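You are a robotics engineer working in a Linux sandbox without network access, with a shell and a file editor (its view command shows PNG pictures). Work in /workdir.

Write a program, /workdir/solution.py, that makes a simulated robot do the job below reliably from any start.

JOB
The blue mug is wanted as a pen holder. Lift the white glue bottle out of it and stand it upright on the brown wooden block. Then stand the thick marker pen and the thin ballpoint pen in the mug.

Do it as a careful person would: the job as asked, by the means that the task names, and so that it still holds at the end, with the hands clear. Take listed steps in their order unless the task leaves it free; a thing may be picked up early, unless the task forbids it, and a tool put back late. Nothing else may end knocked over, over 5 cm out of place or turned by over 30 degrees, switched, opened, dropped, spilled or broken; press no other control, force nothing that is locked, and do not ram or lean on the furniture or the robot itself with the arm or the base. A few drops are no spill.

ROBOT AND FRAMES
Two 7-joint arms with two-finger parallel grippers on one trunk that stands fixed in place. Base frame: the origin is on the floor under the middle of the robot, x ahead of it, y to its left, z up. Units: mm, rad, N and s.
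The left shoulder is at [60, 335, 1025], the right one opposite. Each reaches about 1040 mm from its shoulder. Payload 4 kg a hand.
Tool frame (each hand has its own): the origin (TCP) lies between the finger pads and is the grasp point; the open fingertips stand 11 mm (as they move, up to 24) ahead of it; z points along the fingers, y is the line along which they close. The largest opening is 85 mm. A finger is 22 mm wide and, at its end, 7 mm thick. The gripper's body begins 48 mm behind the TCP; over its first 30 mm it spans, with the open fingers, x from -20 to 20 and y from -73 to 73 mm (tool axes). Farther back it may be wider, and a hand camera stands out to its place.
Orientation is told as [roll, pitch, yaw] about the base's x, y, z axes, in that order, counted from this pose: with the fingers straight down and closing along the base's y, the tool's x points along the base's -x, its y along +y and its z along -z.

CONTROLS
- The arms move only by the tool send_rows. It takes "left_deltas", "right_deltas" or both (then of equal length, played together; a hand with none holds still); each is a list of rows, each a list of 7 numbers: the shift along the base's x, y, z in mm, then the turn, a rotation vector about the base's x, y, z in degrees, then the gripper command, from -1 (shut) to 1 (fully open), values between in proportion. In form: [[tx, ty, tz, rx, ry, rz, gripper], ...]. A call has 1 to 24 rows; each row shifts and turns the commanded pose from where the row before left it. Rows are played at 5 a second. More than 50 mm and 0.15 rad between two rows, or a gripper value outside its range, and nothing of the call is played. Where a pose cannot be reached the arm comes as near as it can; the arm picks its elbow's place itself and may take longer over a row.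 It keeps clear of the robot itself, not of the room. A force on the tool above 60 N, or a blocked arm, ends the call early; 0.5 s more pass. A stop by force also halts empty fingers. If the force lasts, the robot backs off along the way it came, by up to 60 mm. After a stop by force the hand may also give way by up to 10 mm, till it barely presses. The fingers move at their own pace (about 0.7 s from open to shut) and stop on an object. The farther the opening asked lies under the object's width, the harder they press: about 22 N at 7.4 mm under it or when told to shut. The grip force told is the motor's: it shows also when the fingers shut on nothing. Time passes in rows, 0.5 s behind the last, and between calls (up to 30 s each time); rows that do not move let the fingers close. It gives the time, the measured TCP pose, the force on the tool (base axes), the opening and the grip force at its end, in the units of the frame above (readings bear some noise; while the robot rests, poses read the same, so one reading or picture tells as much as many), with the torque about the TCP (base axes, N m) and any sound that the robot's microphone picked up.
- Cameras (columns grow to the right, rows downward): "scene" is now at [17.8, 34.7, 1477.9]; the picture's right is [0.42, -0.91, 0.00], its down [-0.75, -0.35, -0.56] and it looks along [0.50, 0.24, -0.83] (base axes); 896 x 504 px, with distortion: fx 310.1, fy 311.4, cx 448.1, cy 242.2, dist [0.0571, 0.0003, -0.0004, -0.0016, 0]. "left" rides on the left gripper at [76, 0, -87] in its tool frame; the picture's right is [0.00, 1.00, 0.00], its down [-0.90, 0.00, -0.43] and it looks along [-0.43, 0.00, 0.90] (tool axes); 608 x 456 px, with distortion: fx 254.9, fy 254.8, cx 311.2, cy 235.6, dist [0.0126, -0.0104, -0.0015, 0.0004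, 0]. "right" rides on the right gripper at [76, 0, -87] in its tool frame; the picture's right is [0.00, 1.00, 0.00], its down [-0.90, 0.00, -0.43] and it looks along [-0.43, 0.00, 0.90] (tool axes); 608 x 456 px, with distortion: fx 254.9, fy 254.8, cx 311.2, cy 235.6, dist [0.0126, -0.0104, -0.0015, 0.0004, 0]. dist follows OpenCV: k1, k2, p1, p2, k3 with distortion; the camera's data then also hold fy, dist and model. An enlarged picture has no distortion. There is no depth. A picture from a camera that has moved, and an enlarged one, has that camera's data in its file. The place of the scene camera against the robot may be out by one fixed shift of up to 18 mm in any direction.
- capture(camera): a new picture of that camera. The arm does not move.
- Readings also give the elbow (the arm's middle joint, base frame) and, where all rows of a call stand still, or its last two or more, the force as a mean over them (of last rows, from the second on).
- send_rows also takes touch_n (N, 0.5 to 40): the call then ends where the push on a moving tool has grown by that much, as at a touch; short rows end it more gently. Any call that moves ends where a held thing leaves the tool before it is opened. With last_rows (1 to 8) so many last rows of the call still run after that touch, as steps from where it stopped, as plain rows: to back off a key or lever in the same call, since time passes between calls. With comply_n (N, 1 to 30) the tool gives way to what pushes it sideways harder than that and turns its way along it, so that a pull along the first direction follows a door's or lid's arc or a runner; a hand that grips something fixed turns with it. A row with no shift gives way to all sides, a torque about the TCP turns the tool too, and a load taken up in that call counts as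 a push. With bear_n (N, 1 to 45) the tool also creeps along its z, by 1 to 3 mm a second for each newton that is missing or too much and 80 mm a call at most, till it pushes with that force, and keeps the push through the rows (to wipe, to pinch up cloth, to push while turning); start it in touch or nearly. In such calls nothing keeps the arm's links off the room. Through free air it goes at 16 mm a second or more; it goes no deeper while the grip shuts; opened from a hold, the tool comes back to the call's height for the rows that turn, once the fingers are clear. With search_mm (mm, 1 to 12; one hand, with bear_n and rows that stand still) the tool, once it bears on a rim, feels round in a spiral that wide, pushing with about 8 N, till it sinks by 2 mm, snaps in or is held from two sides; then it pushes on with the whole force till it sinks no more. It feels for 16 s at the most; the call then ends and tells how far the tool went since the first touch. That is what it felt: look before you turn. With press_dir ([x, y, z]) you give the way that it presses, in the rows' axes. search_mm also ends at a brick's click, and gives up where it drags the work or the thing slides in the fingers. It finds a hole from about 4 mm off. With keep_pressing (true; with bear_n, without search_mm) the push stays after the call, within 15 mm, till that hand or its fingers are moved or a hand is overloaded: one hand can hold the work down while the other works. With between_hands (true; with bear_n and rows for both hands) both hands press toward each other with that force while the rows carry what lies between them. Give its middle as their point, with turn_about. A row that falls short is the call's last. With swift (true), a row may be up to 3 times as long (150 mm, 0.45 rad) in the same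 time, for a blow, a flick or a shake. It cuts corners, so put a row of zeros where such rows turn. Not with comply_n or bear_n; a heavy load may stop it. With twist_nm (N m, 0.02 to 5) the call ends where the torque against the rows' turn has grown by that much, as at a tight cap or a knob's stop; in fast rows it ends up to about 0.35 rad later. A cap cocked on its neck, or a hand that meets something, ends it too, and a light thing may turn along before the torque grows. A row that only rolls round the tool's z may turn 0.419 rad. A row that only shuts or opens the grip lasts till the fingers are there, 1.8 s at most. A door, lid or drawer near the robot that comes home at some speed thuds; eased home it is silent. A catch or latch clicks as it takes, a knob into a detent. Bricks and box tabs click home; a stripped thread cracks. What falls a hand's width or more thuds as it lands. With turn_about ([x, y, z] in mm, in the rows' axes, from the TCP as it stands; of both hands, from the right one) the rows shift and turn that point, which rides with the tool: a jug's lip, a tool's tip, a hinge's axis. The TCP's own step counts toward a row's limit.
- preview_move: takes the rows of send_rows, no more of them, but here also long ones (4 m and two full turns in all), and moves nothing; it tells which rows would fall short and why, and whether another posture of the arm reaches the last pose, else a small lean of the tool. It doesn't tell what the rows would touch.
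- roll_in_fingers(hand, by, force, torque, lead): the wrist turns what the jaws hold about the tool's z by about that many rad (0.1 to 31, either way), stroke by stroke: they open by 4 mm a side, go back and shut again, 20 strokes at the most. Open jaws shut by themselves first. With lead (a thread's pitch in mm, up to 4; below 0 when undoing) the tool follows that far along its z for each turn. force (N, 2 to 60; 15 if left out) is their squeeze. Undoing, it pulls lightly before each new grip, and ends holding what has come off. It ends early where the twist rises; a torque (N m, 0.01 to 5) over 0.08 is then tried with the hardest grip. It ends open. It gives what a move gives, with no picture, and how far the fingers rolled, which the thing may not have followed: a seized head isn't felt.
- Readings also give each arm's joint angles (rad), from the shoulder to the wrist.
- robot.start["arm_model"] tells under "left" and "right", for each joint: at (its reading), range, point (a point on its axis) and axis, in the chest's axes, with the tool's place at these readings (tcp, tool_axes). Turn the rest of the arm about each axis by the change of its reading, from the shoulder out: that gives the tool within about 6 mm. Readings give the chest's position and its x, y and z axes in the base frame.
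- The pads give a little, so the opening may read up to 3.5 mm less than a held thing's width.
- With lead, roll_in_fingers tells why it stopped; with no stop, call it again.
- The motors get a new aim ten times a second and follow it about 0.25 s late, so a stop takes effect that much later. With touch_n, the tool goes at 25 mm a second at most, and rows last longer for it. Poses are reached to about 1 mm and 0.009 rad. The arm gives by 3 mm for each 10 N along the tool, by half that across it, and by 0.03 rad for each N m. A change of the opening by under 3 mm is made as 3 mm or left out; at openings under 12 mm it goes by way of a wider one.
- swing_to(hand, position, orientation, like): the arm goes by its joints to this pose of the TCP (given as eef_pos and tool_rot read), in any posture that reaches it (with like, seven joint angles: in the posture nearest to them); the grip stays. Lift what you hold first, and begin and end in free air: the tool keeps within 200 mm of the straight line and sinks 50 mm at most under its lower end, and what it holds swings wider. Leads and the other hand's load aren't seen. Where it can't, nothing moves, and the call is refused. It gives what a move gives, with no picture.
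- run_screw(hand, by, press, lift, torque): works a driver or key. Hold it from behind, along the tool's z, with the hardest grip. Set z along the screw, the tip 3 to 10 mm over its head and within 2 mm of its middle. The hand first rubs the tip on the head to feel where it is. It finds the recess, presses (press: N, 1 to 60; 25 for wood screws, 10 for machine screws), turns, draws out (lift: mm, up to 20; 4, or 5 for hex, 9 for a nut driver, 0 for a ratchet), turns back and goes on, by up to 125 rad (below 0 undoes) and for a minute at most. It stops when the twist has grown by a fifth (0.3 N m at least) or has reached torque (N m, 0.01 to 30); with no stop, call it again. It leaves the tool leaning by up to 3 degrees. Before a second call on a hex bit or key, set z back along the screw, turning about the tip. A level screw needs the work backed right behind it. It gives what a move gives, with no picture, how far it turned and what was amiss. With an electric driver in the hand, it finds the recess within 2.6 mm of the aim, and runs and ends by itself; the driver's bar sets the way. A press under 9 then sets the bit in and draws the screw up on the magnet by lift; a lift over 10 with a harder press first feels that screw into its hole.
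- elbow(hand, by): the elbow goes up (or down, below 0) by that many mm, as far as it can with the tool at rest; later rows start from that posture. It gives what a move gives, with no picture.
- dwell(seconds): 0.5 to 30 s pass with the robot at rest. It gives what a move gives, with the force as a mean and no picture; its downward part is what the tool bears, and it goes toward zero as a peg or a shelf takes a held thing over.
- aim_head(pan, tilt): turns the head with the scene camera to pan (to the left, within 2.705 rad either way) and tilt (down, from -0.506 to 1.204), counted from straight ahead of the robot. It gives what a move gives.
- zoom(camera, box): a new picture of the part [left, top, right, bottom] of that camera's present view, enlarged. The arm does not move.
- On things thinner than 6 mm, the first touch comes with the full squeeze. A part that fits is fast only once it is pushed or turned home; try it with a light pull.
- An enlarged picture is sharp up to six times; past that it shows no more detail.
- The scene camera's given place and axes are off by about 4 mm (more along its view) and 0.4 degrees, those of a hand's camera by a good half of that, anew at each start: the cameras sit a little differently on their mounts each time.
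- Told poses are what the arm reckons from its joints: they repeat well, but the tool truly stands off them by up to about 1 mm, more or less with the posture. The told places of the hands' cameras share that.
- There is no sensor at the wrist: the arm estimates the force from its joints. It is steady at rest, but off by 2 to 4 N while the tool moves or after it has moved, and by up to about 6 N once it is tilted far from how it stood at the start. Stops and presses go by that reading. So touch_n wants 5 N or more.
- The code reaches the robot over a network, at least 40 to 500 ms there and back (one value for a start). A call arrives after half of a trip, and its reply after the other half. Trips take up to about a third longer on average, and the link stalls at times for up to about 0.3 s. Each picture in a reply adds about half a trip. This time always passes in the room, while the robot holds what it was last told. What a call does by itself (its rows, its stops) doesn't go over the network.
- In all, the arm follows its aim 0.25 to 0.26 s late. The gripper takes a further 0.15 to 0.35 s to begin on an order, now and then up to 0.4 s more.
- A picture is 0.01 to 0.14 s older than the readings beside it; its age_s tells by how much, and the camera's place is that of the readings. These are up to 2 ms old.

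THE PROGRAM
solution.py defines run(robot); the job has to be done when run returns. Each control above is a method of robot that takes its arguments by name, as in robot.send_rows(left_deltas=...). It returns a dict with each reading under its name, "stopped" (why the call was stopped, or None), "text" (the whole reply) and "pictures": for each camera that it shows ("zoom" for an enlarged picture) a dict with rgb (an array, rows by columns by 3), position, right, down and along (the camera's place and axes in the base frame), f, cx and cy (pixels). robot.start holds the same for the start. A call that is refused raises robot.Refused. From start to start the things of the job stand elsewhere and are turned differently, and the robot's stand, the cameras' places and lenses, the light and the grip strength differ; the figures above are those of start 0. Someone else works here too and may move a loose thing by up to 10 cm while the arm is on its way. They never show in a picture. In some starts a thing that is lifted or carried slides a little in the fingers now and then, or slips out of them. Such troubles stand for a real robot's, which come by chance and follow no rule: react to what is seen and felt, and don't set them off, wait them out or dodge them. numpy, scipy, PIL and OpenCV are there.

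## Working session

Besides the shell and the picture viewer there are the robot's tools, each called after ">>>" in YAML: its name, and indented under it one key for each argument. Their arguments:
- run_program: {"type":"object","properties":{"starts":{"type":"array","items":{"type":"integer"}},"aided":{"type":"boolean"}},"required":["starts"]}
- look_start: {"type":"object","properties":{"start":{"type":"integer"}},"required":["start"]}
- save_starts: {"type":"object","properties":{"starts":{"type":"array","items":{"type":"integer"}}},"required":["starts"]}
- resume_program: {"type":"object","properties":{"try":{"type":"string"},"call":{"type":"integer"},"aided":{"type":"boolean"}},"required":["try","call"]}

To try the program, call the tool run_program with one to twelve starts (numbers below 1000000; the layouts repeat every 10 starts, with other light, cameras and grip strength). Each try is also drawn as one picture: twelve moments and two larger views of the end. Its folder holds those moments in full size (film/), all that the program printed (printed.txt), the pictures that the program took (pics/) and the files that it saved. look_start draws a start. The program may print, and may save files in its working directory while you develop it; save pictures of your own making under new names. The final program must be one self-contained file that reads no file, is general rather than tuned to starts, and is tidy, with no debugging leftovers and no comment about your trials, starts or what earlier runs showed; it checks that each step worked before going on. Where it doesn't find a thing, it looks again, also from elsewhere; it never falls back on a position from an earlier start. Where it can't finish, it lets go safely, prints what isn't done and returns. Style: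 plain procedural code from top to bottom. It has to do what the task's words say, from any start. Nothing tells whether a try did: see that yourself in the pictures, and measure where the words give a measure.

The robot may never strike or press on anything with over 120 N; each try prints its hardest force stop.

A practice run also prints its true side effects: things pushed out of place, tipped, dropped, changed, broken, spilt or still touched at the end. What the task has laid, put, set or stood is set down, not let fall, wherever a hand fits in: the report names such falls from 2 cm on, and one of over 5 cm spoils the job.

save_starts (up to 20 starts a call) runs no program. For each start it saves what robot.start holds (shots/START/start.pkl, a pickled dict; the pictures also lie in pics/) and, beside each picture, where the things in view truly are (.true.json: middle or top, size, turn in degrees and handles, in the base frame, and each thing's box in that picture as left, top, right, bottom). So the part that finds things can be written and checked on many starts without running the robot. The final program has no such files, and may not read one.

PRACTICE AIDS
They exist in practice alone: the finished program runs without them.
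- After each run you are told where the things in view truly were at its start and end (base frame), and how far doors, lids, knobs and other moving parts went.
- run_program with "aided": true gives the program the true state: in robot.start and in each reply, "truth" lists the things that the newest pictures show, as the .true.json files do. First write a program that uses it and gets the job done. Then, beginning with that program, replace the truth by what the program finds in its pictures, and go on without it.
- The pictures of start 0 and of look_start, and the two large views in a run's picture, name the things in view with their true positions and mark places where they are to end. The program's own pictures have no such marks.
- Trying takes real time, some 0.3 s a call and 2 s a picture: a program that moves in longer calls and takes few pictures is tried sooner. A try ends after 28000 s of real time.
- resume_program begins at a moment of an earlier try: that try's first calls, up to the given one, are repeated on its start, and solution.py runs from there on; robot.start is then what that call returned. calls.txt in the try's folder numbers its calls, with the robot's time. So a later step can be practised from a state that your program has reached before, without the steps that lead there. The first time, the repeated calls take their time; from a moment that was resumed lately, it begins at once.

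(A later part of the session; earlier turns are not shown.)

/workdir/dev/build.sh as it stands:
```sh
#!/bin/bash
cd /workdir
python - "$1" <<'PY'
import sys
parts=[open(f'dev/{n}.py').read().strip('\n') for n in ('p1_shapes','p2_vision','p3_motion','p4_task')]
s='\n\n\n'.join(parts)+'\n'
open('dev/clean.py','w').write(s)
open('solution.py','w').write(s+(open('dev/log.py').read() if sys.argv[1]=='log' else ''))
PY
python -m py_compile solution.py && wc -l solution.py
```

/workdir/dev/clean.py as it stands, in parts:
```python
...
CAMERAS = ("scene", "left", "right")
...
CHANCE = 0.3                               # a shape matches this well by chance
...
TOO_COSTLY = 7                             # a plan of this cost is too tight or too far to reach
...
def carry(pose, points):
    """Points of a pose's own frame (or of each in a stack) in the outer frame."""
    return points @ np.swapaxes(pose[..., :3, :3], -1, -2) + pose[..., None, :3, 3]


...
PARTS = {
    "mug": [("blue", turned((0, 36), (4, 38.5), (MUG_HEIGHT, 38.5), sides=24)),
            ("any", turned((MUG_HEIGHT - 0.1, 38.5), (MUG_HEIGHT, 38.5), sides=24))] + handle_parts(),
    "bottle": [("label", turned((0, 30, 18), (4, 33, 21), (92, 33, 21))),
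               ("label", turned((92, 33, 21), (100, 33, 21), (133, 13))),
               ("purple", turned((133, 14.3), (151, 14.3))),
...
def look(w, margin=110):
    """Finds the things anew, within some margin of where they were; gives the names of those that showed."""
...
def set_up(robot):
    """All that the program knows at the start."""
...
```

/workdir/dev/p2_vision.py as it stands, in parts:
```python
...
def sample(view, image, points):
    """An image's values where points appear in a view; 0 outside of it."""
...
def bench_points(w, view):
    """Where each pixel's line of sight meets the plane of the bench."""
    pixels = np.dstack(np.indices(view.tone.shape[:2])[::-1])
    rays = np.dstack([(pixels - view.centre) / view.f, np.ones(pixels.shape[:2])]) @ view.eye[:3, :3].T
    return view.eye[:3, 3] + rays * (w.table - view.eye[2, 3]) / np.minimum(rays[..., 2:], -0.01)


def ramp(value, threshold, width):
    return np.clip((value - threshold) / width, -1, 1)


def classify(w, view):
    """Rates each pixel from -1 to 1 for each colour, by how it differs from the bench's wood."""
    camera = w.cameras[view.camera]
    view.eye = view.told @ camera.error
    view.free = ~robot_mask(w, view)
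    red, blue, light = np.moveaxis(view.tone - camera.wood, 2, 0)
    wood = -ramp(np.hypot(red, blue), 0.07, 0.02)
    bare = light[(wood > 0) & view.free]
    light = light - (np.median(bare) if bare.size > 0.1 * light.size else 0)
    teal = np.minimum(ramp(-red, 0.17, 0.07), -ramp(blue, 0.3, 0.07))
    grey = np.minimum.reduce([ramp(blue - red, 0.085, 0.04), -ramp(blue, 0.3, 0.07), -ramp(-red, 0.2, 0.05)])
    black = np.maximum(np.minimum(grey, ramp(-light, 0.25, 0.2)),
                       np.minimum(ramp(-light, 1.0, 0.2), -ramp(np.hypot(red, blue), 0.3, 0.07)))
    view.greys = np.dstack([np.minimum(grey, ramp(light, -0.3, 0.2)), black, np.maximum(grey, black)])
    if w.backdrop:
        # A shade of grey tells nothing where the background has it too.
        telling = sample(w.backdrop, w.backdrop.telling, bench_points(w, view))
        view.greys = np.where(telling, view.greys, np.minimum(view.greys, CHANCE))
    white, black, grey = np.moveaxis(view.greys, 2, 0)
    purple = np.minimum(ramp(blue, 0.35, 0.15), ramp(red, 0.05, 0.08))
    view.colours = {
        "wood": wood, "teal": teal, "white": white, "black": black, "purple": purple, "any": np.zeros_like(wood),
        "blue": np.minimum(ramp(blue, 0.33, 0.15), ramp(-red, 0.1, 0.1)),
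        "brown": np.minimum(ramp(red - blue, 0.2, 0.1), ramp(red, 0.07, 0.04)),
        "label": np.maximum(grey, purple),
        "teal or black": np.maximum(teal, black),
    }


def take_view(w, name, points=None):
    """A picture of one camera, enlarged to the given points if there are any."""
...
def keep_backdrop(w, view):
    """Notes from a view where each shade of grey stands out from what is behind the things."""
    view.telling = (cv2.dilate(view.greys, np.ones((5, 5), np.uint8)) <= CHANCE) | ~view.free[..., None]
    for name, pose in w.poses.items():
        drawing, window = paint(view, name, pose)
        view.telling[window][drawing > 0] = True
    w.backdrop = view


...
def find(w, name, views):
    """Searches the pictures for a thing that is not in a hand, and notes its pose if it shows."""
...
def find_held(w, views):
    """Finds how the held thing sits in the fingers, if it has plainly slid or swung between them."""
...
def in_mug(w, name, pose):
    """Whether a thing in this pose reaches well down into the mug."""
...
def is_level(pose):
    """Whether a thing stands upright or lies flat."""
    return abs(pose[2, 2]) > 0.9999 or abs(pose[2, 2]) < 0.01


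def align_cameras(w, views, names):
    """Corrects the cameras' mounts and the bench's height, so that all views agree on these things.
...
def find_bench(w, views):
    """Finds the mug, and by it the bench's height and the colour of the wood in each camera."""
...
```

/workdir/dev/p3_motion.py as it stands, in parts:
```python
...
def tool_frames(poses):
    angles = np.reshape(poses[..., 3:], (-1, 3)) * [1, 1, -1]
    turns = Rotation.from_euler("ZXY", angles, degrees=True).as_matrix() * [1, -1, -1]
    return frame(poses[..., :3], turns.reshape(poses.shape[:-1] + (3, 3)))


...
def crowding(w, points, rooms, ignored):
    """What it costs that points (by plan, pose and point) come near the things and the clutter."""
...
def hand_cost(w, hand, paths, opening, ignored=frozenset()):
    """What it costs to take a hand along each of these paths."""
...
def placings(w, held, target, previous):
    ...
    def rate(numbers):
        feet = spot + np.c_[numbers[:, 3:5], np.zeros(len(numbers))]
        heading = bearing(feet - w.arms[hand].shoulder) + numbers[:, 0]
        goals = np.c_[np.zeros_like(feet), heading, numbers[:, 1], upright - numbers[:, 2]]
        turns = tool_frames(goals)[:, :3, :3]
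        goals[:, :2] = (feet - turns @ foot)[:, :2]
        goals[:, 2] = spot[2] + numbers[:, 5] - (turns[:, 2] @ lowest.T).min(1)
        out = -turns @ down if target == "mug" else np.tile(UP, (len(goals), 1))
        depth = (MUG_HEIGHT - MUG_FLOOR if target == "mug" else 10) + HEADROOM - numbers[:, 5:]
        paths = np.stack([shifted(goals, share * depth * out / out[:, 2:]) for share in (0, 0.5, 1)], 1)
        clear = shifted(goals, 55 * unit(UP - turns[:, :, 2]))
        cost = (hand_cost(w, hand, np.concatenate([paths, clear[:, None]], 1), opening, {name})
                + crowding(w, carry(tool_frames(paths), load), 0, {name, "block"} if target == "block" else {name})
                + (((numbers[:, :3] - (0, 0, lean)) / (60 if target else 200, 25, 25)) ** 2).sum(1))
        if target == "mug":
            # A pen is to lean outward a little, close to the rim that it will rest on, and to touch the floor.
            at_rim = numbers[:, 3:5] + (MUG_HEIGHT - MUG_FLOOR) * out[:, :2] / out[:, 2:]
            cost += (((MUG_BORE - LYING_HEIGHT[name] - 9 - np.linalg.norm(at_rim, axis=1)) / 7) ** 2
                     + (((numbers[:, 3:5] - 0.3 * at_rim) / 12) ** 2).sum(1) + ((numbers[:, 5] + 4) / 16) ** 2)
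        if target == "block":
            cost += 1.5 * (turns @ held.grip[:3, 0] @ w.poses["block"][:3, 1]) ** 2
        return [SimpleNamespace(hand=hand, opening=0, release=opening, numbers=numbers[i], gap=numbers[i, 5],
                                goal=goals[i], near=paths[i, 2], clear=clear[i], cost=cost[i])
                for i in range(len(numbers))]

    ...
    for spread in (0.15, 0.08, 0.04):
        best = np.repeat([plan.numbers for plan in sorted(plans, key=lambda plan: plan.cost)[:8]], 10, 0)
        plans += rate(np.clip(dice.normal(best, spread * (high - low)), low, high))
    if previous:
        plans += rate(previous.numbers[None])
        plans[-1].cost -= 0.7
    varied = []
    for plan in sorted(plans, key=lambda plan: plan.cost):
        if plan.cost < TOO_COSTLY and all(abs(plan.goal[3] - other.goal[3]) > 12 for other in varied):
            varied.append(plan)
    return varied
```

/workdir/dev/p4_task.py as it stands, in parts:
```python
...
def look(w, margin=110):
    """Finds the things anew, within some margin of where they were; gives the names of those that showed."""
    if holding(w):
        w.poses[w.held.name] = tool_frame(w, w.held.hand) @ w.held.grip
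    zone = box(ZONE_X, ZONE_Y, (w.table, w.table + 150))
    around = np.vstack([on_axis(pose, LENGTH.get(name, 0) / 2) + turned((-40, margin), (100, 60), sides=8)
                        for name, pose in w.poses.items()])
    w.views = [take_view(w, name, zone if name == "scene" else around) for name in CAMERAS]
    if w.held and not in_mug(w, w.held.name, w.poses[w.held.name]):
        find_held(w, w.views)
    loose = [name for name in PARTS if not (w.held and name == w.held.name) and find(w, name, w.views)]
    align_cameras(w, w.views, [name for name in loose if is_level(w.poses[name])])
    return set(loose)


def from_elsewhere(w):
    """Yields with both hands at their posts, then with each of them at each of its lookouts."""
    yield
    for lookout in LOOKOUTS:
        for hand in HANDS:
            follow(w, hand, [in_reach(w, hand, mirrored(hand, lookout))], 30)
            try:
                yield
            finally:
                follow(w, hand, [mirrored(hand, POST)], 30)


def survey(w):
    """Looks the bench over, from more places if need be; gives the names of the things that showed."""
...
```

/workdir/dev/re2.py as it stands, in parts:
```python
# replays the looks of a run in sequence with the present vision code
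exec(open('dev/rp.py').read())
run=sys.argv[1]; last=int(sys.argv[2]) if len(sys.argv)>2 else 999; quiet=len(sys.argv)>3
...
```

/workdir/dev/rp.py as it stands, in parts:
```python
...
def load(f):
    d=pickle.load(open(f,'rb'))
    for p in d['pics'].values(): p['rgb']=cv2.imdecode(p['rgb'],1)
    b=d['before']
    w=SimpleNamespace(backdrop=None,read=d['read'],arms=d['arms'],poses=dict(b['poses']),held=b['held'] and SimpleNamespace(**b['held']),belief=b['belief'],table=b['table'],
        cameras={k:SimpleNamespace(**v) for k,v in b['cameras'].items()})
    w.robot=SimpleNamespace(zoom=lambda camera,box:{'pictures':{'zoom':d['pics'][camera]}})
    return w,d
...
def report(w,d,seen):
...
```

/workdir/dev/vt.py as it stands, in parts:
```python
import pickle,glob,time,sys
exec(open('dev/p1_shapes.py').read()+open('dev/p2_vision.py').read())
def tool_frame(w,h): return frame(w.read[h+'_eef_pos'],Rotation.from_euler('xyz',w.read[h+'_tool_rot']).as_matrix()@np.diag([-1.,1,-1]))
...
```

View /workdir/my/a.png

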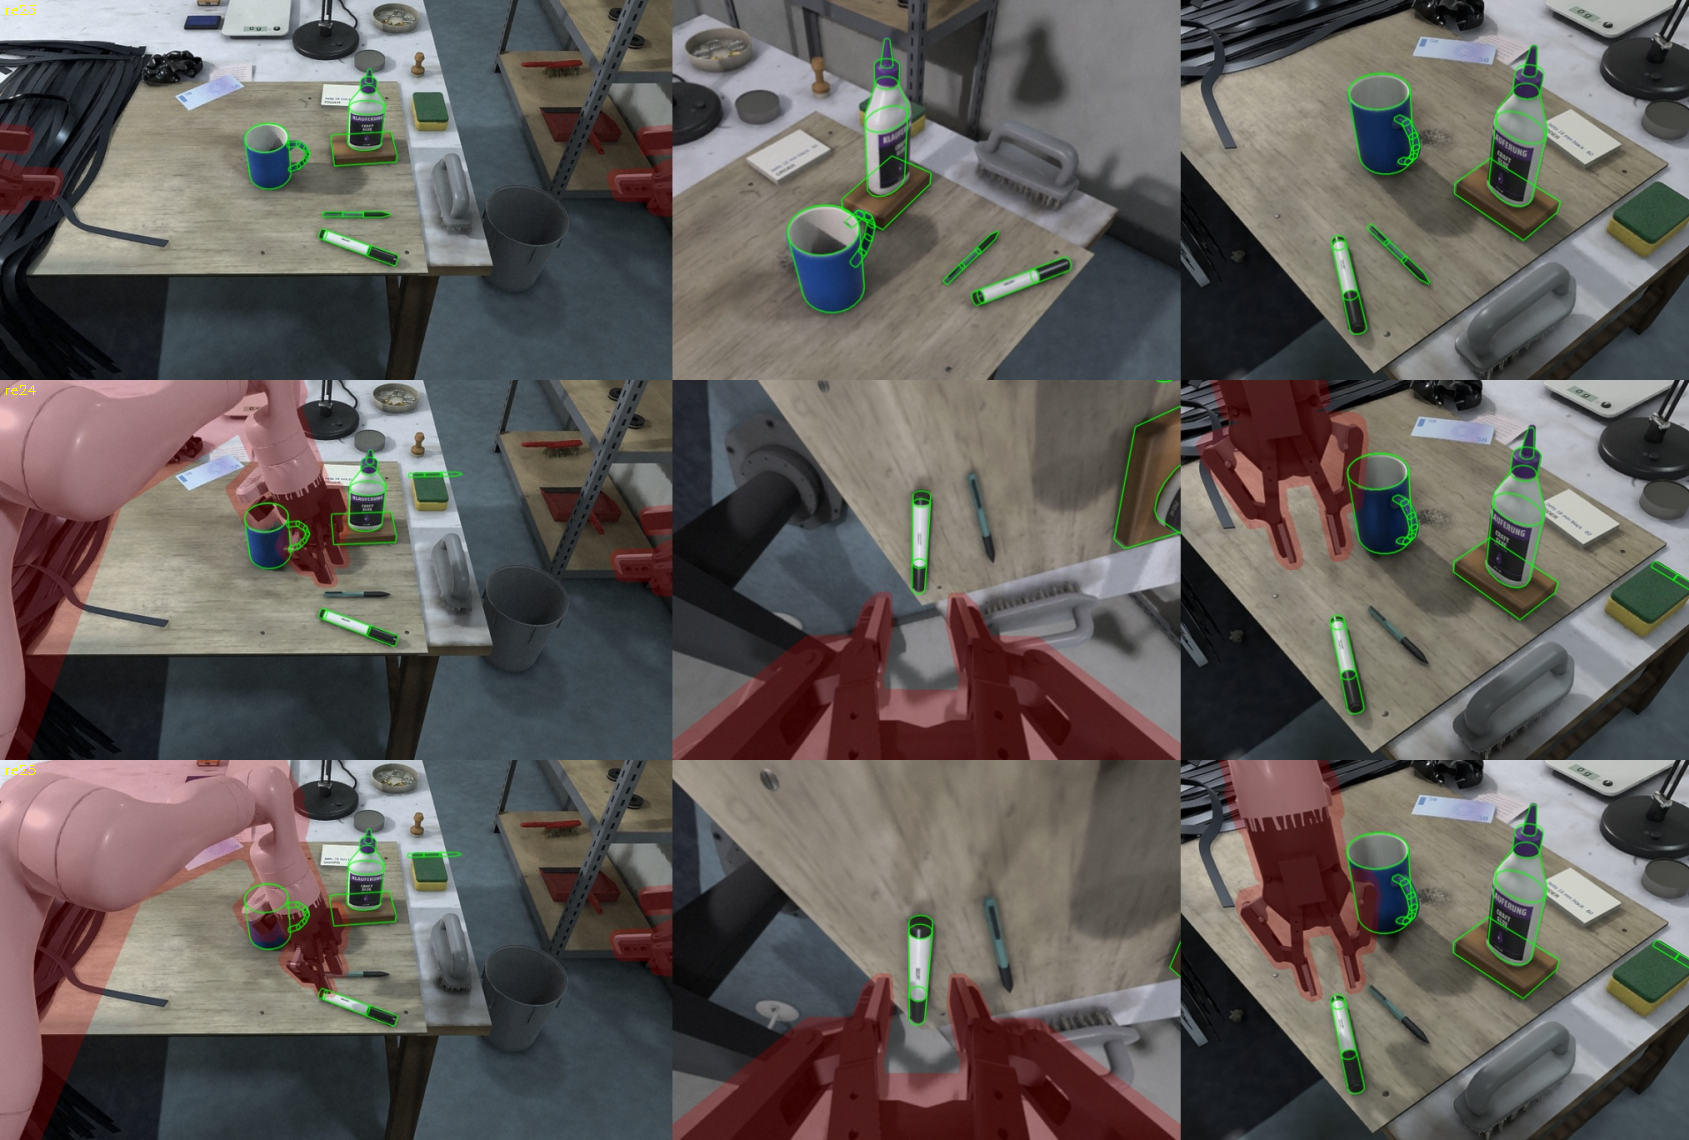

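```bash
cd /workdir; python - <<'E'
p='dev/p2_vision.py'; s=open(p).read()
s=s.replace('''    view.greys = np.dstack([np.minimum(grey, ramp(light, -0.3, 0.2)), black, np.maximum(grey, black)])
    if w.backdrop:
        # A shade of grey tells nothing where the background has it too.
        telling = sample(w.backdrop, w.backdrop.telling, bench_points(w, view))
        view.greys = np.where(telling, view.greys, np.minimum(view.greys, CHANCE))
    white, black, grey = np.moveaxis(view.greys, 2, 0)
''','''    view.dull = np.dstack([np.minimum(grey, ramp(light, -0.3, 0.2)), black, np.maximum(grey, black), teal])
    if w.backdrop:
        # A dull colour tells nothing where the background has it too.
        telling = sample(w.backdrop, w.backdrop.telling, bench_points(w, view))
        view.dull = np.where(telling, view.dull, np.minimum(view.dull, CHANCE))
    white, black, grey, teal = np.moveaxis(view.dull, 2, 0)
''')
s=s.replace("where each shade of grey stands out","where each dull colour stands out").replace("cv2.dilate(view.greys","cv2.dilate(view.dull")
open(p,'w').write(s)
p='dev/p4_task.py'; s=open(p).read()
a=s.index('    if w.held and not in_mug(w, w.held.name'); b=s.index('def from_elsewhere')
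s=s[:a]+'''    loose = [name for name in PARTS if not (w.held and name == w.held.name)]
    align_cameras(w, w.views, [name for name in loose if name in w.poses and is_level(w.poses[name])])
    if w.held:
        w.poses[w.held.name] = tool_frame(w, w.held.hand) @ w.held.grip
        if not in_mug(w, w.held.name, w.poses[w.held.name]):
            find_held(w, w.views)
    return {name for name in loose if find(w, name, w.views)}


'''+s[b:]
open(p,'w').write(s)
E
bash dev/build.sh log; cat dev/vt.py; python - <<'E'
import pickle
d=pickle.load(open('/workdir/runs/010_start20/survey.pkl','rb'))
print(type(d), d.keys() if hasattr(d,'keys') else len(d))
E
```

```text
1250 solution.py
import pickle,glob,time,sys
exec(open('dev/p1_shapes.py').read()+open('dev/p2_vision.py').read())
def tool_frame(w,h): return frame(w.read[h+'_eef_pos'],Rotation.from_euler('xyz',w.read[h+'_tool_rot']).as_matrix()@np.diag([-1.,1,-1]))
NM={'mug':'mug','bottle':'glue bottle','block':'burnishing block','marker':'marker pen','ballpoint':'ballpoint pen'}
def undist(c):
    K=np.array([[c['f'],0,c['cx']],[0,c['fy'],c['cy']],[0,0,1]]); K2=K.copy();K2[1,1]=c['f']
    return dict(c,rgb=cv2.undistort(c['rgb'],K,np.array(c['dist']),None,K2))
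def overlay(w,view,rgb):
    im=rgb[...,::-1].copy(); im[~view.free]=im[~view.free]//2+np.uint8([0,0,100])
    for n,p in w.poses.items():
        for _,c in PARTS[n]: cv2.polylines(im,[outline(project(view,carry(p,c))[0])],True,(0,255,0),1,cv2.LINE_AA,shift=4)
    return im
np.set_printoptions(precision=1,suppress=True,linewidth=170)
for k,f in enumerate(sorted(glob.glob('runs/0[01]*/survey.pkl'))):
    d=pickle.load(open(f,'rb')); t0=time.time()
    class R:
        wide=True
        def zoom(s,camera,box): return {'pictures':{'zoom':undist(d[camera+'_raw']) if s.wide else d[camera]}}
    w=SimpleNamespace(robot=R(),read=d['r'],poses={},table=0,arms={h:SimpleNamespace(shoulder=np.array([60,s*335,1025.]),hand=309.5) for h,s in (('left',1),('right',-1))},
      cameras={c:SimpleNamespace(error=np.eye(4),wood=np.float32([0.03,-0.12,5]),size=np.array([608,456])) for c in CAMERAS})
    wide=[take_view(w,c) for c in CAMERAS]
    ok=find_bench(w,wide); t1=time.time(); tb=w.table
    w.robot.wide=False
    views=[take_view(w,c) for c in CAMERAS]
    res=[find(w,n,views) for n in PARTS]; t2=time.time()
    align_cameras(w,views)
    res=[find(w,n,views) for n in PARTS]
    for v in wide: classify(w,v)
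    map_clutter(w,[views[0]]+wide[1:])
    s=''
    for n in w.poses:
        t=d['truth'][NM[n]]; p=w.poses[n]; fit=judge(evidence_for(w,n,views),n,p)
        c=on_axis(p,LENGTH[n]/2) if n in LENGTH else p[:3,3]; tc=np.array(t['centre'])+([0,18,0] if n=='mug' else 0)
        yaw=bearing(p[:3,2] if n in PENS else p[:3,0]); m=180 if n in('block','bottle') else 360
        s+=f" {n[:3]}{(c-tc)[:2]}{(yaw-t['yaw']+m/2)%m-m/2:.0f}d m{fit.match:.2f}"
    print(f[5:16],all(res),f'{tb:.0f} {w.table:.1f} fr{w.front:.0f} t{t1-t0:.1f} {t2-t1:.1f}',s,w.cameras['scene'].error[:3,3])
    if k in (0,3):
        cl=cv2.resize(np.uint8(np.clip(w.clutter*2+100,0,255))[::-1,::-1],(560,454))
        ims=[overlay(w,v,d[v.camera]['rgb'])[:454] for v in views]; wi=overlay(w,wide[1],undist(d['left_raw'])['rgb'])[:454]
        a=np.hstack(ims[:2]); b=np.hstack([ims[2],wi,np.dstack([cl]*3)]); a=np.pad(a,((0,0),(0,b.shape[1]-a.shape[1]),(0,0)))
        cv2.imwrite(f'my/v{k}.png',np.vstack([a,b]))
<class 'dict'> dict_keys(['r', 'scene_raw', 'left_raw', 'right_raw', 'scene', 'left', 'right', 'truth'])
```

```bash
cd /workdir; cat > dev/vt.py <<'E'
exec(open('dev/rp.py').read())
def undist(c):
    K=np.array([[c['f'],0,c['cx']],[0,c['fy'],c['cy']],[0,0,1]]); K2=K.copy();K2[1,1]=c['f']
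    return dict(c,rgb=cv2.undistort(c['rgb'],K,np.array(c['dist']),None,K2))
start=pickle.load(open('shots/0/start.pkl','rb'))
for k,f in enumerate(sorted(glob.glob('runs/010*/survey.pkl'))):
    d=pickle.load(open(f,'rb')); t0=time.time()
    class R:
        wide=True
        def zoom(s,camera,box): return {'pictures':{'zoom':undist(d[camera+'_raw']) if s.wide else d[camera]}}
    R.start=start
    w=set_up(R()); w.read=d['r']
    ok=find_bench(w,[take_view(w,c) for c in CAMERAS]); t1=time.time(); tb=w.table
    w.robot.wide=False
    seen=look(w,250); print(f[5:16],ok,f'{t1-t0:.1f} {time.time()-t1:.1f}',report(w,d,seen).replace(' | ','|'))
    keep_backdrop(w,w.views[0]); seen=look(w); print('                    ',report(w,d,seen).replace(' | ','|'))
E
(python dev/re2.py 012_start40 999 q > my/40.txt 2>&1 &) ; python dev/vt.py; sleep 45; cat my/40.txt
```

```text
010_start20 True 1.3 2.1 tb767.3|mug m0.93 s2.4 d[2,1,2]|bot m0.74 s1.9 d[0,1,3]|blo m0.83 s2.5 d[1,0,2]|mar m0.59 s2.8 d[1,-1,2]|bal m0.60 s3.0 d[1,2,3]
                     tb765.7|mug m0.93 s2.5 d[3,-1,1]|bot m0.78 s1.9 d[1,-1,1]|blo m0.85 s2.5 d[3,-1,1]|mar m0.68 s2.8 d[3,-1,1]|bal m0.68 s3.0 d[1,-1,1]
010_start21 True 1.2 2.1 tb765.0|mug m0.92 s2.3 d[0,1,0]|bot m0.70 s1.9 d[-1,2,1]|blo m0.86 s2.2 d[-1,1,0]|mar m0.65 s2.4 d[0,-1,0]|bal m0.67 s2.8 d[-2,1,1]
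                     tb763.2|mug m0.92 s2.3 d[0,1,-2]|bot m0.75 s1.9 d[-1,1,-1]|blo m0.88 s2.2 d[1,2,-2]|mar m0.70 s2.5 d[0,-1,-2]|bal m0.69 s2.8 d[-1,1,-1]
010_start23 True 1.2 2.4 tb764.3|mug m0.93 s2.4 d[-1,3,-1]|bot m0.71 s1.9 d[-2,5,0]|blo m0.86 s2.6 d[0,4,-1]|mar m0.71 s2.6 d[-2,2,-1]|bal m0.64 s2.9 d[-1,3,0]
                     tb762.8|mug m0.93 s2.4 d[0,3,-2]|bot m0.75 s1.9 d[-1,3,-2]|blo m0.87 s2.6 d[0,3,-2]|mar m0.75 s2.6 d[-2,2,-2]|bal m0.72 s2.8 d[-1,3,-2]
010_start24 True 1.3 2.3 tb765.4|mug m0.91 s2.6 d[1,-1,0]|bot m0.72 s2.3 d[0,0,1]|blo m0.74 s2.6 d[0,-1,0]|mar m0.67 s2.8 d[-1,-1,0]|bal m0.66 s2.8 d[-1,1,1]
                     tb763.8|mug m0.92 s2.6 d[2,0,-1]|bot m0.77 s2.2 d[0,1,-1]|blo m0.75 s2.6 d[2,0,-1]|mar m0.72 s2.8 d[-1,-1,-1]|bal m0.68 s2.8 d[0,1,-1]
010_start25 True 1.3 2.4 tb763.8|mug m0.93 s2.3 d[3,-1,-1]|bot m0.78 s1.9 d[3,0,-1]|blo m0.86 s2.4 d[3,-1,-1]|mar m0.70 s2.6 d[-1,-2,-1]|bal m0.70 s2.8 d[1,-2,-1]
                     tb762.4|mug m0.93 s2.3 d[4,-2,-3]|bot m0.81 s1.9 d[3,-1,-2]|blo m0.90 s2.4 d[4,-2,-3]|mar m0.71 s2.6 d[0,-3,-3]|bal m0.69 s2.9 d[1,-1,-2]
010_start26 True 1.3 2.3 tb764.2|mug m0.93 s2.5 d[4,0,-1]|bot m0.77 s2.1 d[4,1,0]|blo m0.76 s1.9 d[3,1,-1]|mar m0.77 s2.8 d[3,1,-1]|bal m0.68 s3.0 d[2,-1,0]
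                     tb763.2|mug m0.93 s2.5 d[4,0,-2]|bot m0.79 s2.1 d[4,1,-1]|blo m0.77 s1.9 d[3,0,-2]|mar m0.80 s2.8 d[3,1,-2]|bal m0.72 s2.9 d[2,0,-1]
010_start27 True 1.3 2.3 tb768.8|mug m0.90 s2.5 d[-1,0,4]|bot m0.71 s2.2 d[-2,0,4]|blo m0.82 s2.5 d[-2,0,4]|mar m0.60 s2.8 d[0,-1,4]|bal m0.55 s2.9 d[-2,0,4]
                     tb766.9|mug m0.91 s2.5 d[0,-2,2]|bot m0.76 s2.2 d[-1,-1,2]|blo m0.84 s2.5 d[0,-1,2]|mar m0.63 s2.8 d[1,-2,2]|bal m0.65 s3.0 d[-1,-1,2]
010_start28 True 1.4 1.8 tb765.9|mug m0.91 s2.2 d[0,-3,1]|bot m0.70 s1.8 d[-2,-3,1]|blo m0.85 s2.1 d[-2,-2,1]|mar m0.62 s2.8 d[-2,-3,1]|bal m0.62 s2.8 d[-2,-2,1]
                     tb763.8|mug m0.91 s2.3 d[2,-3,-1]|bot m0.75 s1.8 d[0,-3,-1]|blo m0.86 s2.1 d[0,-2,-1]|mar m0.67 s2.8 d[-1,-3,-1]|bal m0.65 s2.8 d[-1,-3,-1]
010_start29 True 1.3 2.3 tb765.7|mug m0.91 s2.4 d[-4,3,1]|bot m0.72 s2.1 d[-6,4,1]|blo m0.82 s2.4 d[-5,6,1]|mar m0.62 s2.3 d[-6,3,1]|bal m0.65 s3.0 d[-5,4,1]
                     tb763.6|mug m0.92 s2.4 d[-2,1,-1]|bot m0.77 s2.0 d[-4,2,-1]|blo m0.87 s2.4 d[-2,2,-1]|mar m0.69 s2.3 d[-5,2,-1]|bal m0.70 s3.0 d[-3,1,-1]
010_start30 True 1.3 2.4 tb767.8|mug m0.91 s2.4 d[-3,-2,3]|bot m0.71 s1.9 d[-4,-2,3]|blo m0.87 s2.5 d[-4,0,3]|mar m0.63 s2.9 d[-2,-3,3]|bal m0.67 s2.9 d[-4,-1,3]
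                     tb765.4|mug m0.92 s2.4 d[-1,-2,0]|bot m0.75 s1.9 d[-3,-1,1]|blo m0.88 s2.5 d[-2,0,0]|mar m0.68 s2.9 d[-1,-2,0]|bal m0.72 s3.0 d[-3,-1,1]
010_start31 True 1.3 2.2 tb766.6|mug m0.92 s2.2 d[4,1,2]|bot m0.73 s1.9 d[3,2,2]|blo m0.88 s2.2 d[3,1,2]|mar m0.64 s2.4 d[3,0,2]|bal m0.57 s2.9 d[2,1,2]
                     tb764.4|mug m0.92 s2.2 d[5,0,-1]|bot m0.77 s1.9 d[4,1,0]|blo m0.90 s2.2 d[6,0,-1]|mar m0.67 s2.5 d[4,-1,-1]|bal m0.71 s2.8 d[3,-1,0]
010_start33 True 1.1 2.6 tb771.3|mug m0.91 s2.4 d[-2,3,6]|bot m0.68 s2.1 d[-3,4,7]|blo m0.76 s2.6 d[-2,5,6]|mar m0.56 s2.6 d[-2,6,6]|bal m0.48 s2.7 d[-2,4,7]
                     tb768.3|mug m0.91 s2.4 d[0,0,3]|bot m0.74 s2.0 d[-2,0,4]|blo m0.81 s2.6 d[-1,2,3]|mar m0.69 s2.6 d[-2,1,3]|bal m0.68 s2.7 d[-1,3,4]
```

```bash
cd /workdir; python - <<'E'
p='dev/p4_task.py'; s=open(p).read()
s=s.replace('''    align_cameras(w, w.views, [name for name in loose if name in w.poses and is_level(w.poses[name])])
''','''    known = [name for name in loose if name in w.poses or find(w, name, w.views)]
    align_cameras(w, w.views, [name for name in known if is_level(w.poses[name])])
''')
open(p,'w').write(s)
E
bash dev/build.sh log; cat my/40.txt; python dev/pt.py
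```

```text
1251 solution.py
layout 0
  bott ('left', 0, 40) c0.9 [761. 123. 928. -17.   0.  40.] {} far[761. 123. 998.] 
       -> c0.8 [5. 0. 0. 0. 0. 0.] {} own {'mug': 40, 'mar': 40} over63 t0.5 0.0 0.3
  mark ('right', 1, 30, 0, 20) c1.6 [ 570.  -90.  792. -115.    0.  -30.] {'mar': 10} far[570. -90. 905.] 
       -> c1.6 [21. -1. 11. -2.  0. -0.] {'mug': 15} own {'mug': 11} over0 t1.3 0.0 0.9
  ball ('left', -1, 36, 0, 20) c1.8 [670.  16. 792.  90.   0. -36.] {'mug': 13, 'bal': 11} far[670.  16. 988.] 
       -> c5.1 [32. -0.  3. 17. -6.  4.] {'mug': 12, 'mar': 9} own {'mug': 10, 'mar': 6} over38 t2.0 0.0 2.1
layout 1
  bott ('left', -30, 50) c1.5 [811. 129. 926. -46.   0.  50.] {} far[811. 129. 996.] 
       -> c1.3 [15.  0.  0.  0.  0.  0.] {} own {'mug': 40, 'mar': 40} over63 t0.4 0.0 0.2
  mark ('left', 1, 36, 0, 20) c1.6 [ 624.  199.  792. -153.    0.  -36.] {'mar': 10} far[624. 199. 905.] 
       -> c1.5 [10. -4.  9. -1.  3. -1.] {'mug': 15} own {'mug': 10} over0 t1.4 0.0 0.9
  ball ('left', -1, 36, 0, 20) c2.0 [720.  16. 792.  90.   0. -36.] {'mug': 13, 'bal': 11} far[ 701.   20. 1020.] 
       -> c4.7 [ 27.   2.   4.   7. -16.  10.] {'mug': 14, 'mar': 20} own {'mug': 9, 'mar': 6} over38 t1.8 0.0 1.5
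layout 2
  bott ('left', 15, 50) c1.3 [807.  71. 926.  -4.   0.  50.] {} far[807.  71. 996.] 
       -> c0.7 [8. 0. 0. 0. 0. 0.] {} own {'mug': 40, 'mar': 40} over63 t0.4 0.0 0.2
  mark ('right', 1, 36, 0, 20) c1.4 [ 608. -102.  792.  123.    0.  -36.] {'mar': 10} far[ 608. -102.  905.] 
       -> c1.8 [ 3. -7.  4. -0.  0.  2.] {'mug': 16} own {'mug': 14} over0 t1.3 0.0 0.9
  ball ('left', -1, 36, 0, 20) c1.9 [720. -34. 792.  90.   0. -36.] {'mug': 13, 'bal': 11} far[713. -32. 949.] 
       -> c5.3 [21.  3.  3. 17. -5.  7.] {'mug': 12, 'mar': 14} own {'mug': 8, 'mar': 5} over38 t1.7 0.0 1.2
layout 3
  bott ('left', 0, 40) c0.7 [712.  73. 928. -22.   0.  40.] {} far[712.  73. 998.] 
       -> c0.6 [5. 0. 0. 0. 0. 0.] {} own {'mug': 40, 'mar': 40} over63 t0.4 0.0 0.2
  mark ('right', -1, 36, 15, 20) c2.5 [ 532. -126.  792. -105.    0.  -36.] {'mar': 8} far[ 532. -126.  958.] 
       -> c1.5 [-23.  -3.   6.   8.  -1.  -1.] {'mug': 15} own {'mug': 10} over0 t0.9 0.0 0.5
  ball ('left', -1, 42, 0, 20) c1.9 [620. -31. 791.  90.   0. -42.] {'mug': 10, 'bal': 11} far[ 620.  -31. 1020.] 
       -> c4.9 [ 31.   2.   2.  12. -12.   3.] {'mug': 9, 'mar': 17} own {'mug': 10, 'mar': 5} over39 t1.2 0.0 0.8
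layout 4
  bott ('right', 0, 40) c0.9 [712.  16. 928.  28.   0.  40.] {} far[712.  16. 998.] 
       -> c1.4 [34.  0.  0.  0.  0.  0.] {} own {'mug': 40, 'mar': 40} over63 t0.4 0.0 0.2
  mark ('right', -1, 36, 0, 20) c1.7 [589.  26. 792. -67.   0. -36.] {'mug': 15, 'mar': 10, 'bal': 17} far[589.  26. 993.] 
       -> c1.7 [30.  0. 10. -3.  1. -1.] {'mug': 17} own {'mug': 11} over0 t0.9 0.0 0.6
  ball ('left', -1, 36, 0, 20) c1.9 [620. -84. 792.  90.   0. -36.] {'mug': 13, 'bal': 11} far[ 620.  -84. 1020.] 
       -> c5.7 [ 31.   0.   4.  11. -17.   9.] {'mug': 13, 'mar': 19} own {'mug': 8, 'mar': 6} over38 t1.1 0.0 0.7
layout 5
  bott ('right', 0, 50) c1.1 [809.  64. 926.  28.   0.  50.] {} far[809.  64. 996.] 
       -> c1.8 [-29.   0.   0.   0.   0.   0.] {} own {'mug': 40, 'mar': 40} over63 t0.4 0.0 0.2
  mark ('right', -1, 36, 0, 20) c1.3 [ 616. -107.  792. -108.    0.  -36.] {'mar': 10} far[ 616. -107.  905.] 
       -> c1.4 [-5. -4.  6.  4.  1. -0.] {'mug': 16} own {'mug': 12} over0 t0.9 0.0 0.6
  ball ('left', -1, 36, 0, 20) c1.9 [720. -34. 792.  90.   0. -36.] {'mug': 13, 'bal': 11} far[702. -29. 988.] 
       -> c6.0 [30.  6. -0. 16. -9.  4.] {'mug': 7} own {'mug': 7, 'mar': 7} over38 t1.1 0.0 0.8
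layout 6
  bott ('right', 0, 40) c1.1 [762.  16. 928.  27.   0.  40.] {} far[762.  16. 998.] 
       -> c0.9 [5. 0. 0. 0. 0. 0.] {} own {'mug': 40, 'mar': 40} over63 t0.4 0.0 0.2
  mark ('left', -1, 36, 0, 20) c1.2 [579.  92. 792.  96.   0. -36.] {'mar': 10} far[579.  92. 905.] 
       -> c1.5 [11.  3.  9. -3. -4.  0.] {'mug': 17} own {'mug': 11} over0 t0.9 0.0 0.5
  ball ('left', -1, 36, 0, 20) c1.6 [670. -84. 792.  90.   0. -36.] {'mug': 13, 'bal': 11} far[670. -84. 948.] 
       -> c5.0 [-20.  -3.   5.   6.  19.   8.] {'mug': 12} own {'mug': 9, 'mar': 7} over38 t1.1 0.0 0.7
layout 7
  bott ('right', 0, 40) c0.9 [762.  16. 928.  27.   0.  40.] {} far[762.  16. 998.] 
       -> c1.8 [32.  0.  0.  0.  0.  0.] {} own {'mug': 40, 'mar': 40} over63 t0.4 0.0 0.2
  mark ('left', 1, 36, 0, 20) c1.9 [ 598.   -8.  792. -123.    0.  -36.] {'mar': 10} far[598.  -8. 910.] 
       -> c1.3 [-21.  -1.   8.   2.  -3.   2.] {'mug': 19} own {'mug': 11} over0 t1.0 0.0 0.6
  ball ('left', -1, 36, 0, 20) c1.6 [670. -84. 792.  90.   0. -36.] {'mug': 13, 'bal': 11} far[670. -84. 988.] 
       -> c5.1 [32. -0.  5.  9. 12.  6.] {'mug': 11, 'mar': 12} own {'mug': 9, 'mar': 5} over38 t1.2 0.0 0.8
layout 8
  bott ('right', 0, 50) c1.5 [809. 113. 926.  31.   0.  50.] {} far[809. 113. 996.] 
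       -> c0.7 [7. 0. 0. 0. 0. 0.] {} own {'mug': 40, 'mar': 40} over63 t0.4 0.0 0.2
  mark ('left', -1, 36, 0, 20) c1.5 [ 636.  138.  792. -106.    0.  -36.] {'mar': 10} far[636. 138. 905.] 
       -> c1.3 [ 2. -0.  8.  2.  0. -0.] {'mug': 17} own {'mug': 11} over0 t0.9 0.0 0.6
  ball ('left', -1, 36, 0, 20) c2.0 [720.  16. 792.  90.   0. -36.] {'mug': 13, 'bal': 11} far[720.  16. 948.] 
       -> c4.9 [-38.   2.   2.  -2. -18.   6.] {'mug': 10, 'mar': 17} own {'mug': 9, 'mar': 6} over38 t1.2 0.0 0.8
layout 9
  bott ('right', 0, 40) c1.4 [762.  66. 928.  30.   0.  40.] {} far[762.  66. 998.] 
       -> c0.8 [-15.   0.   0.   0.   0.   0.] {} own {'mug': 40, 'mar': 40} over63 t0.4 0.0 0.2
  mark ('right', -1, 36, 0, 20) c1.4 [621. 181. 792. 181.   0. -36.] {'mar': 10} far[621. 181. 910.] 
       -> c1.4 [ 5. -3.  8.  1. -1. -2.] {'mug': 15} own {'mug': 12} over0 t0.9 0.0 0.5
  ball ('left', -1, 36, 0, 20) c1.6 [670. -34. 792.  90.   0. -36.] {'mug': 13, 'bal': 11} far[670. -34. 974.] 
       -> c5.4 [-41.   4.   4. -20.  10.   6.] {'mug': 10} own {'mug': 9, 'mar': 8} over38 t1.1 0.0 0.8
```

```bash
cd /workdir; python - <<'E'
p='dev/p3_motion.py'; s=open(p).read()
s=s.replace('''        cost = (hand_cost(w, hand, np.concatenate([paths, clear[:, None]], 1), opening, {name})
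                + crowding(w, carry(tool_frames(paths), load), 0, {name, "block"} if target == "block" else {name})
                + (((numbers[:, :3] - (0, 0, lean)) / (60 if target else 200, 25, 25)) ** 2).sum(1))
''','''        risk = (hand_cost(w, hand, np.concatenate([paths, clear[:, None]], 1), opening, {name})
                + crowding(w, carry(tool_frames(paths), load), 0, {name, "block"} if target == "block" else {name}))
        cost = risk + (((numbers[:, :3] - (0, 0, lean)) / (60 if target else 200, 25, 25)) ** 2).sum(1)
''')
s=s.replace("clear=clear[i], cost=cost[i])","clear=clear[i], cost=cost[i], risk=risk[i])")
s=s.replace("if plan.cost < TOO_COSTLY and all(abs","if plan.risk < TOO_COSTLY and all(abs")
open(p,'w').write(s)
E
bash dev/build.sh log; cat my/40.txt
```

```text
1251 solution.py
012_start40 True 770.4
1 bot m0.81 s1.8 d[-5,1,5] | bal m0.70 s2.6 d[-4,1,5] 
3 bot held m0.57 s0.8 d[-1,1,0] e90
4 bot held m0.39 s2.0 d[-1,0,1] | blo m0.82 s0.7 d[-5,1,3] e90
5 bot held m0.47 s1.0 d[-1,0,1] e88
6 bot held m0.46 s1.9 d[-1,0,0] e84
7 bot held m0.52 s0.9 d[0,1,0] e88
8 bot held m0.56 s0.9 d[0,0,0] e84
9 bot held m0.55 s0.9 d[0,0,0] e85
10 bot held m0.55 s0.9 d[-1,0,0] e85
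11 bot held m0.56 s0.9 d[-1,0,0] e84
12 bot held m0.62 s0.8 d[0,0,0] e85
13 bot held m0.57 s0.9 d[-1,1,1] e85
14 bot held m0.46 s0.9 d[0,0,0] e87
16 mug UNSEEN m0.91 s0.1 d[-3,-1,3] 
18 mug UNSEEN m0.91 s0.1 d[-3,-2,3] 
19 bot held m0.46 s0.9 d[-1,0,0] | bal UNSEEN m0.56 s0.1 d[-4,0,4] e90
20 bot held m0.46 s1.9 d[-1,1,-2] e87
21 bot held m0.57 s0.9 d[0,1,-1] e87
22 bot held m0.63 s0.9 d[-1,1,-1] e89
26 mar held m0.62 s1.8 d[2,1,-1] e0
27 mar held m0.50 s1.5 d[0,-1,2] e-79
28 mar held m0.21 s0.7 d[0,-2,1] e-77
30 mar m0.59 s1.0 d[-34,-16,2] 
31 mar UNSEEN m-3.20 s0.0 d[-34,-16,1] 
32 mar UNSEEN m-0.16 s0.2 d[-34,-16,1] 
34 bal held m0.54 s2.1 d[1,0,0] e0
35 bal held m0.60 s1.2 d[0,2,-1] e-86
36 bal held m0.65 s1.1 d[-1,2,-1] e-86
37 bal held m0.66 s1.1 d[-1,2,-1] e-86
38 bal held m0.69 s1.1 d[0,2,0] e-86
39 bal held m0.64 s1.1 d[-1,1,-1] e-86
40 bal held m0.68 s0.6 d[-2,2,-2] e-86
42 bal m0.60 s0.8 d[6,6,3] 
43 bal m0.57 s0.8 d[6,6,3] 
44 bal m0.55 s0.8 d[6,6,3] 
45 bal m0.58 s0.8 d[6,6,3] 
46 bal m0.58 s0.8 d[6,6,3] 
47 bal m0.45 s1.2 d[6,6,3] 
48 bal m0.56 s0.8 d[6,6,3] 
49 bal m0.58 s0.8 d[6,6,3] 
50 bal m0.61 s0.8 d[6,6,3] 
51 bal m0.60 s0.8 d[6,6,3] 
52 bal m0.50 s1.2 d[6,6,3] 
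53 bal m0.61 s0.8 d[7,6,3] 
54 bal m0.59 s0.8 d[7,6,3] 
55 bal m0.58 s0.8 d[7,6,3] 
56 bal m0.59 s0.8 d[7,6,3] 
57 bal m0.59 s0.8 d[7,6,3] 
58 bal m0.56 s0.8 d[7,6,3] 
59 bal m0.58 s0.8 d[7,6,3] 
60 bal m0.59 s0.8 d[7,6,3] 
61 bal m0.48 s1.3 d[7,6,3] 
62 bal m0.45 s1.1 d[7,8,5] 
63 bal m0.58 s0.8 d[7,9,5] 
64 bal m0.54 s0.8 d[7,9,5] 
65 bal m0.56 s0.9 d[8,9,5] 
66 bal m0.52 s0.9 d[8,9,5] 
67 bal m0.55 s0.8 d[8,9,5] 
68 bal m0.55 s0.8 d[7,10,5] 
69 bal m0.54 s0.8 d[7,10,5] 
70 bal m0.56 s0.9 d[7,10,5] 
71 bal m0.44 s1.3 d[7,10,5] 
72 bal m0.58 s0.9 d[7,9,5] 
73 bal m0.55 s0.9 d[7,9,5] 
74 bal m0.45 s1.3 d[7,9,5] 
```

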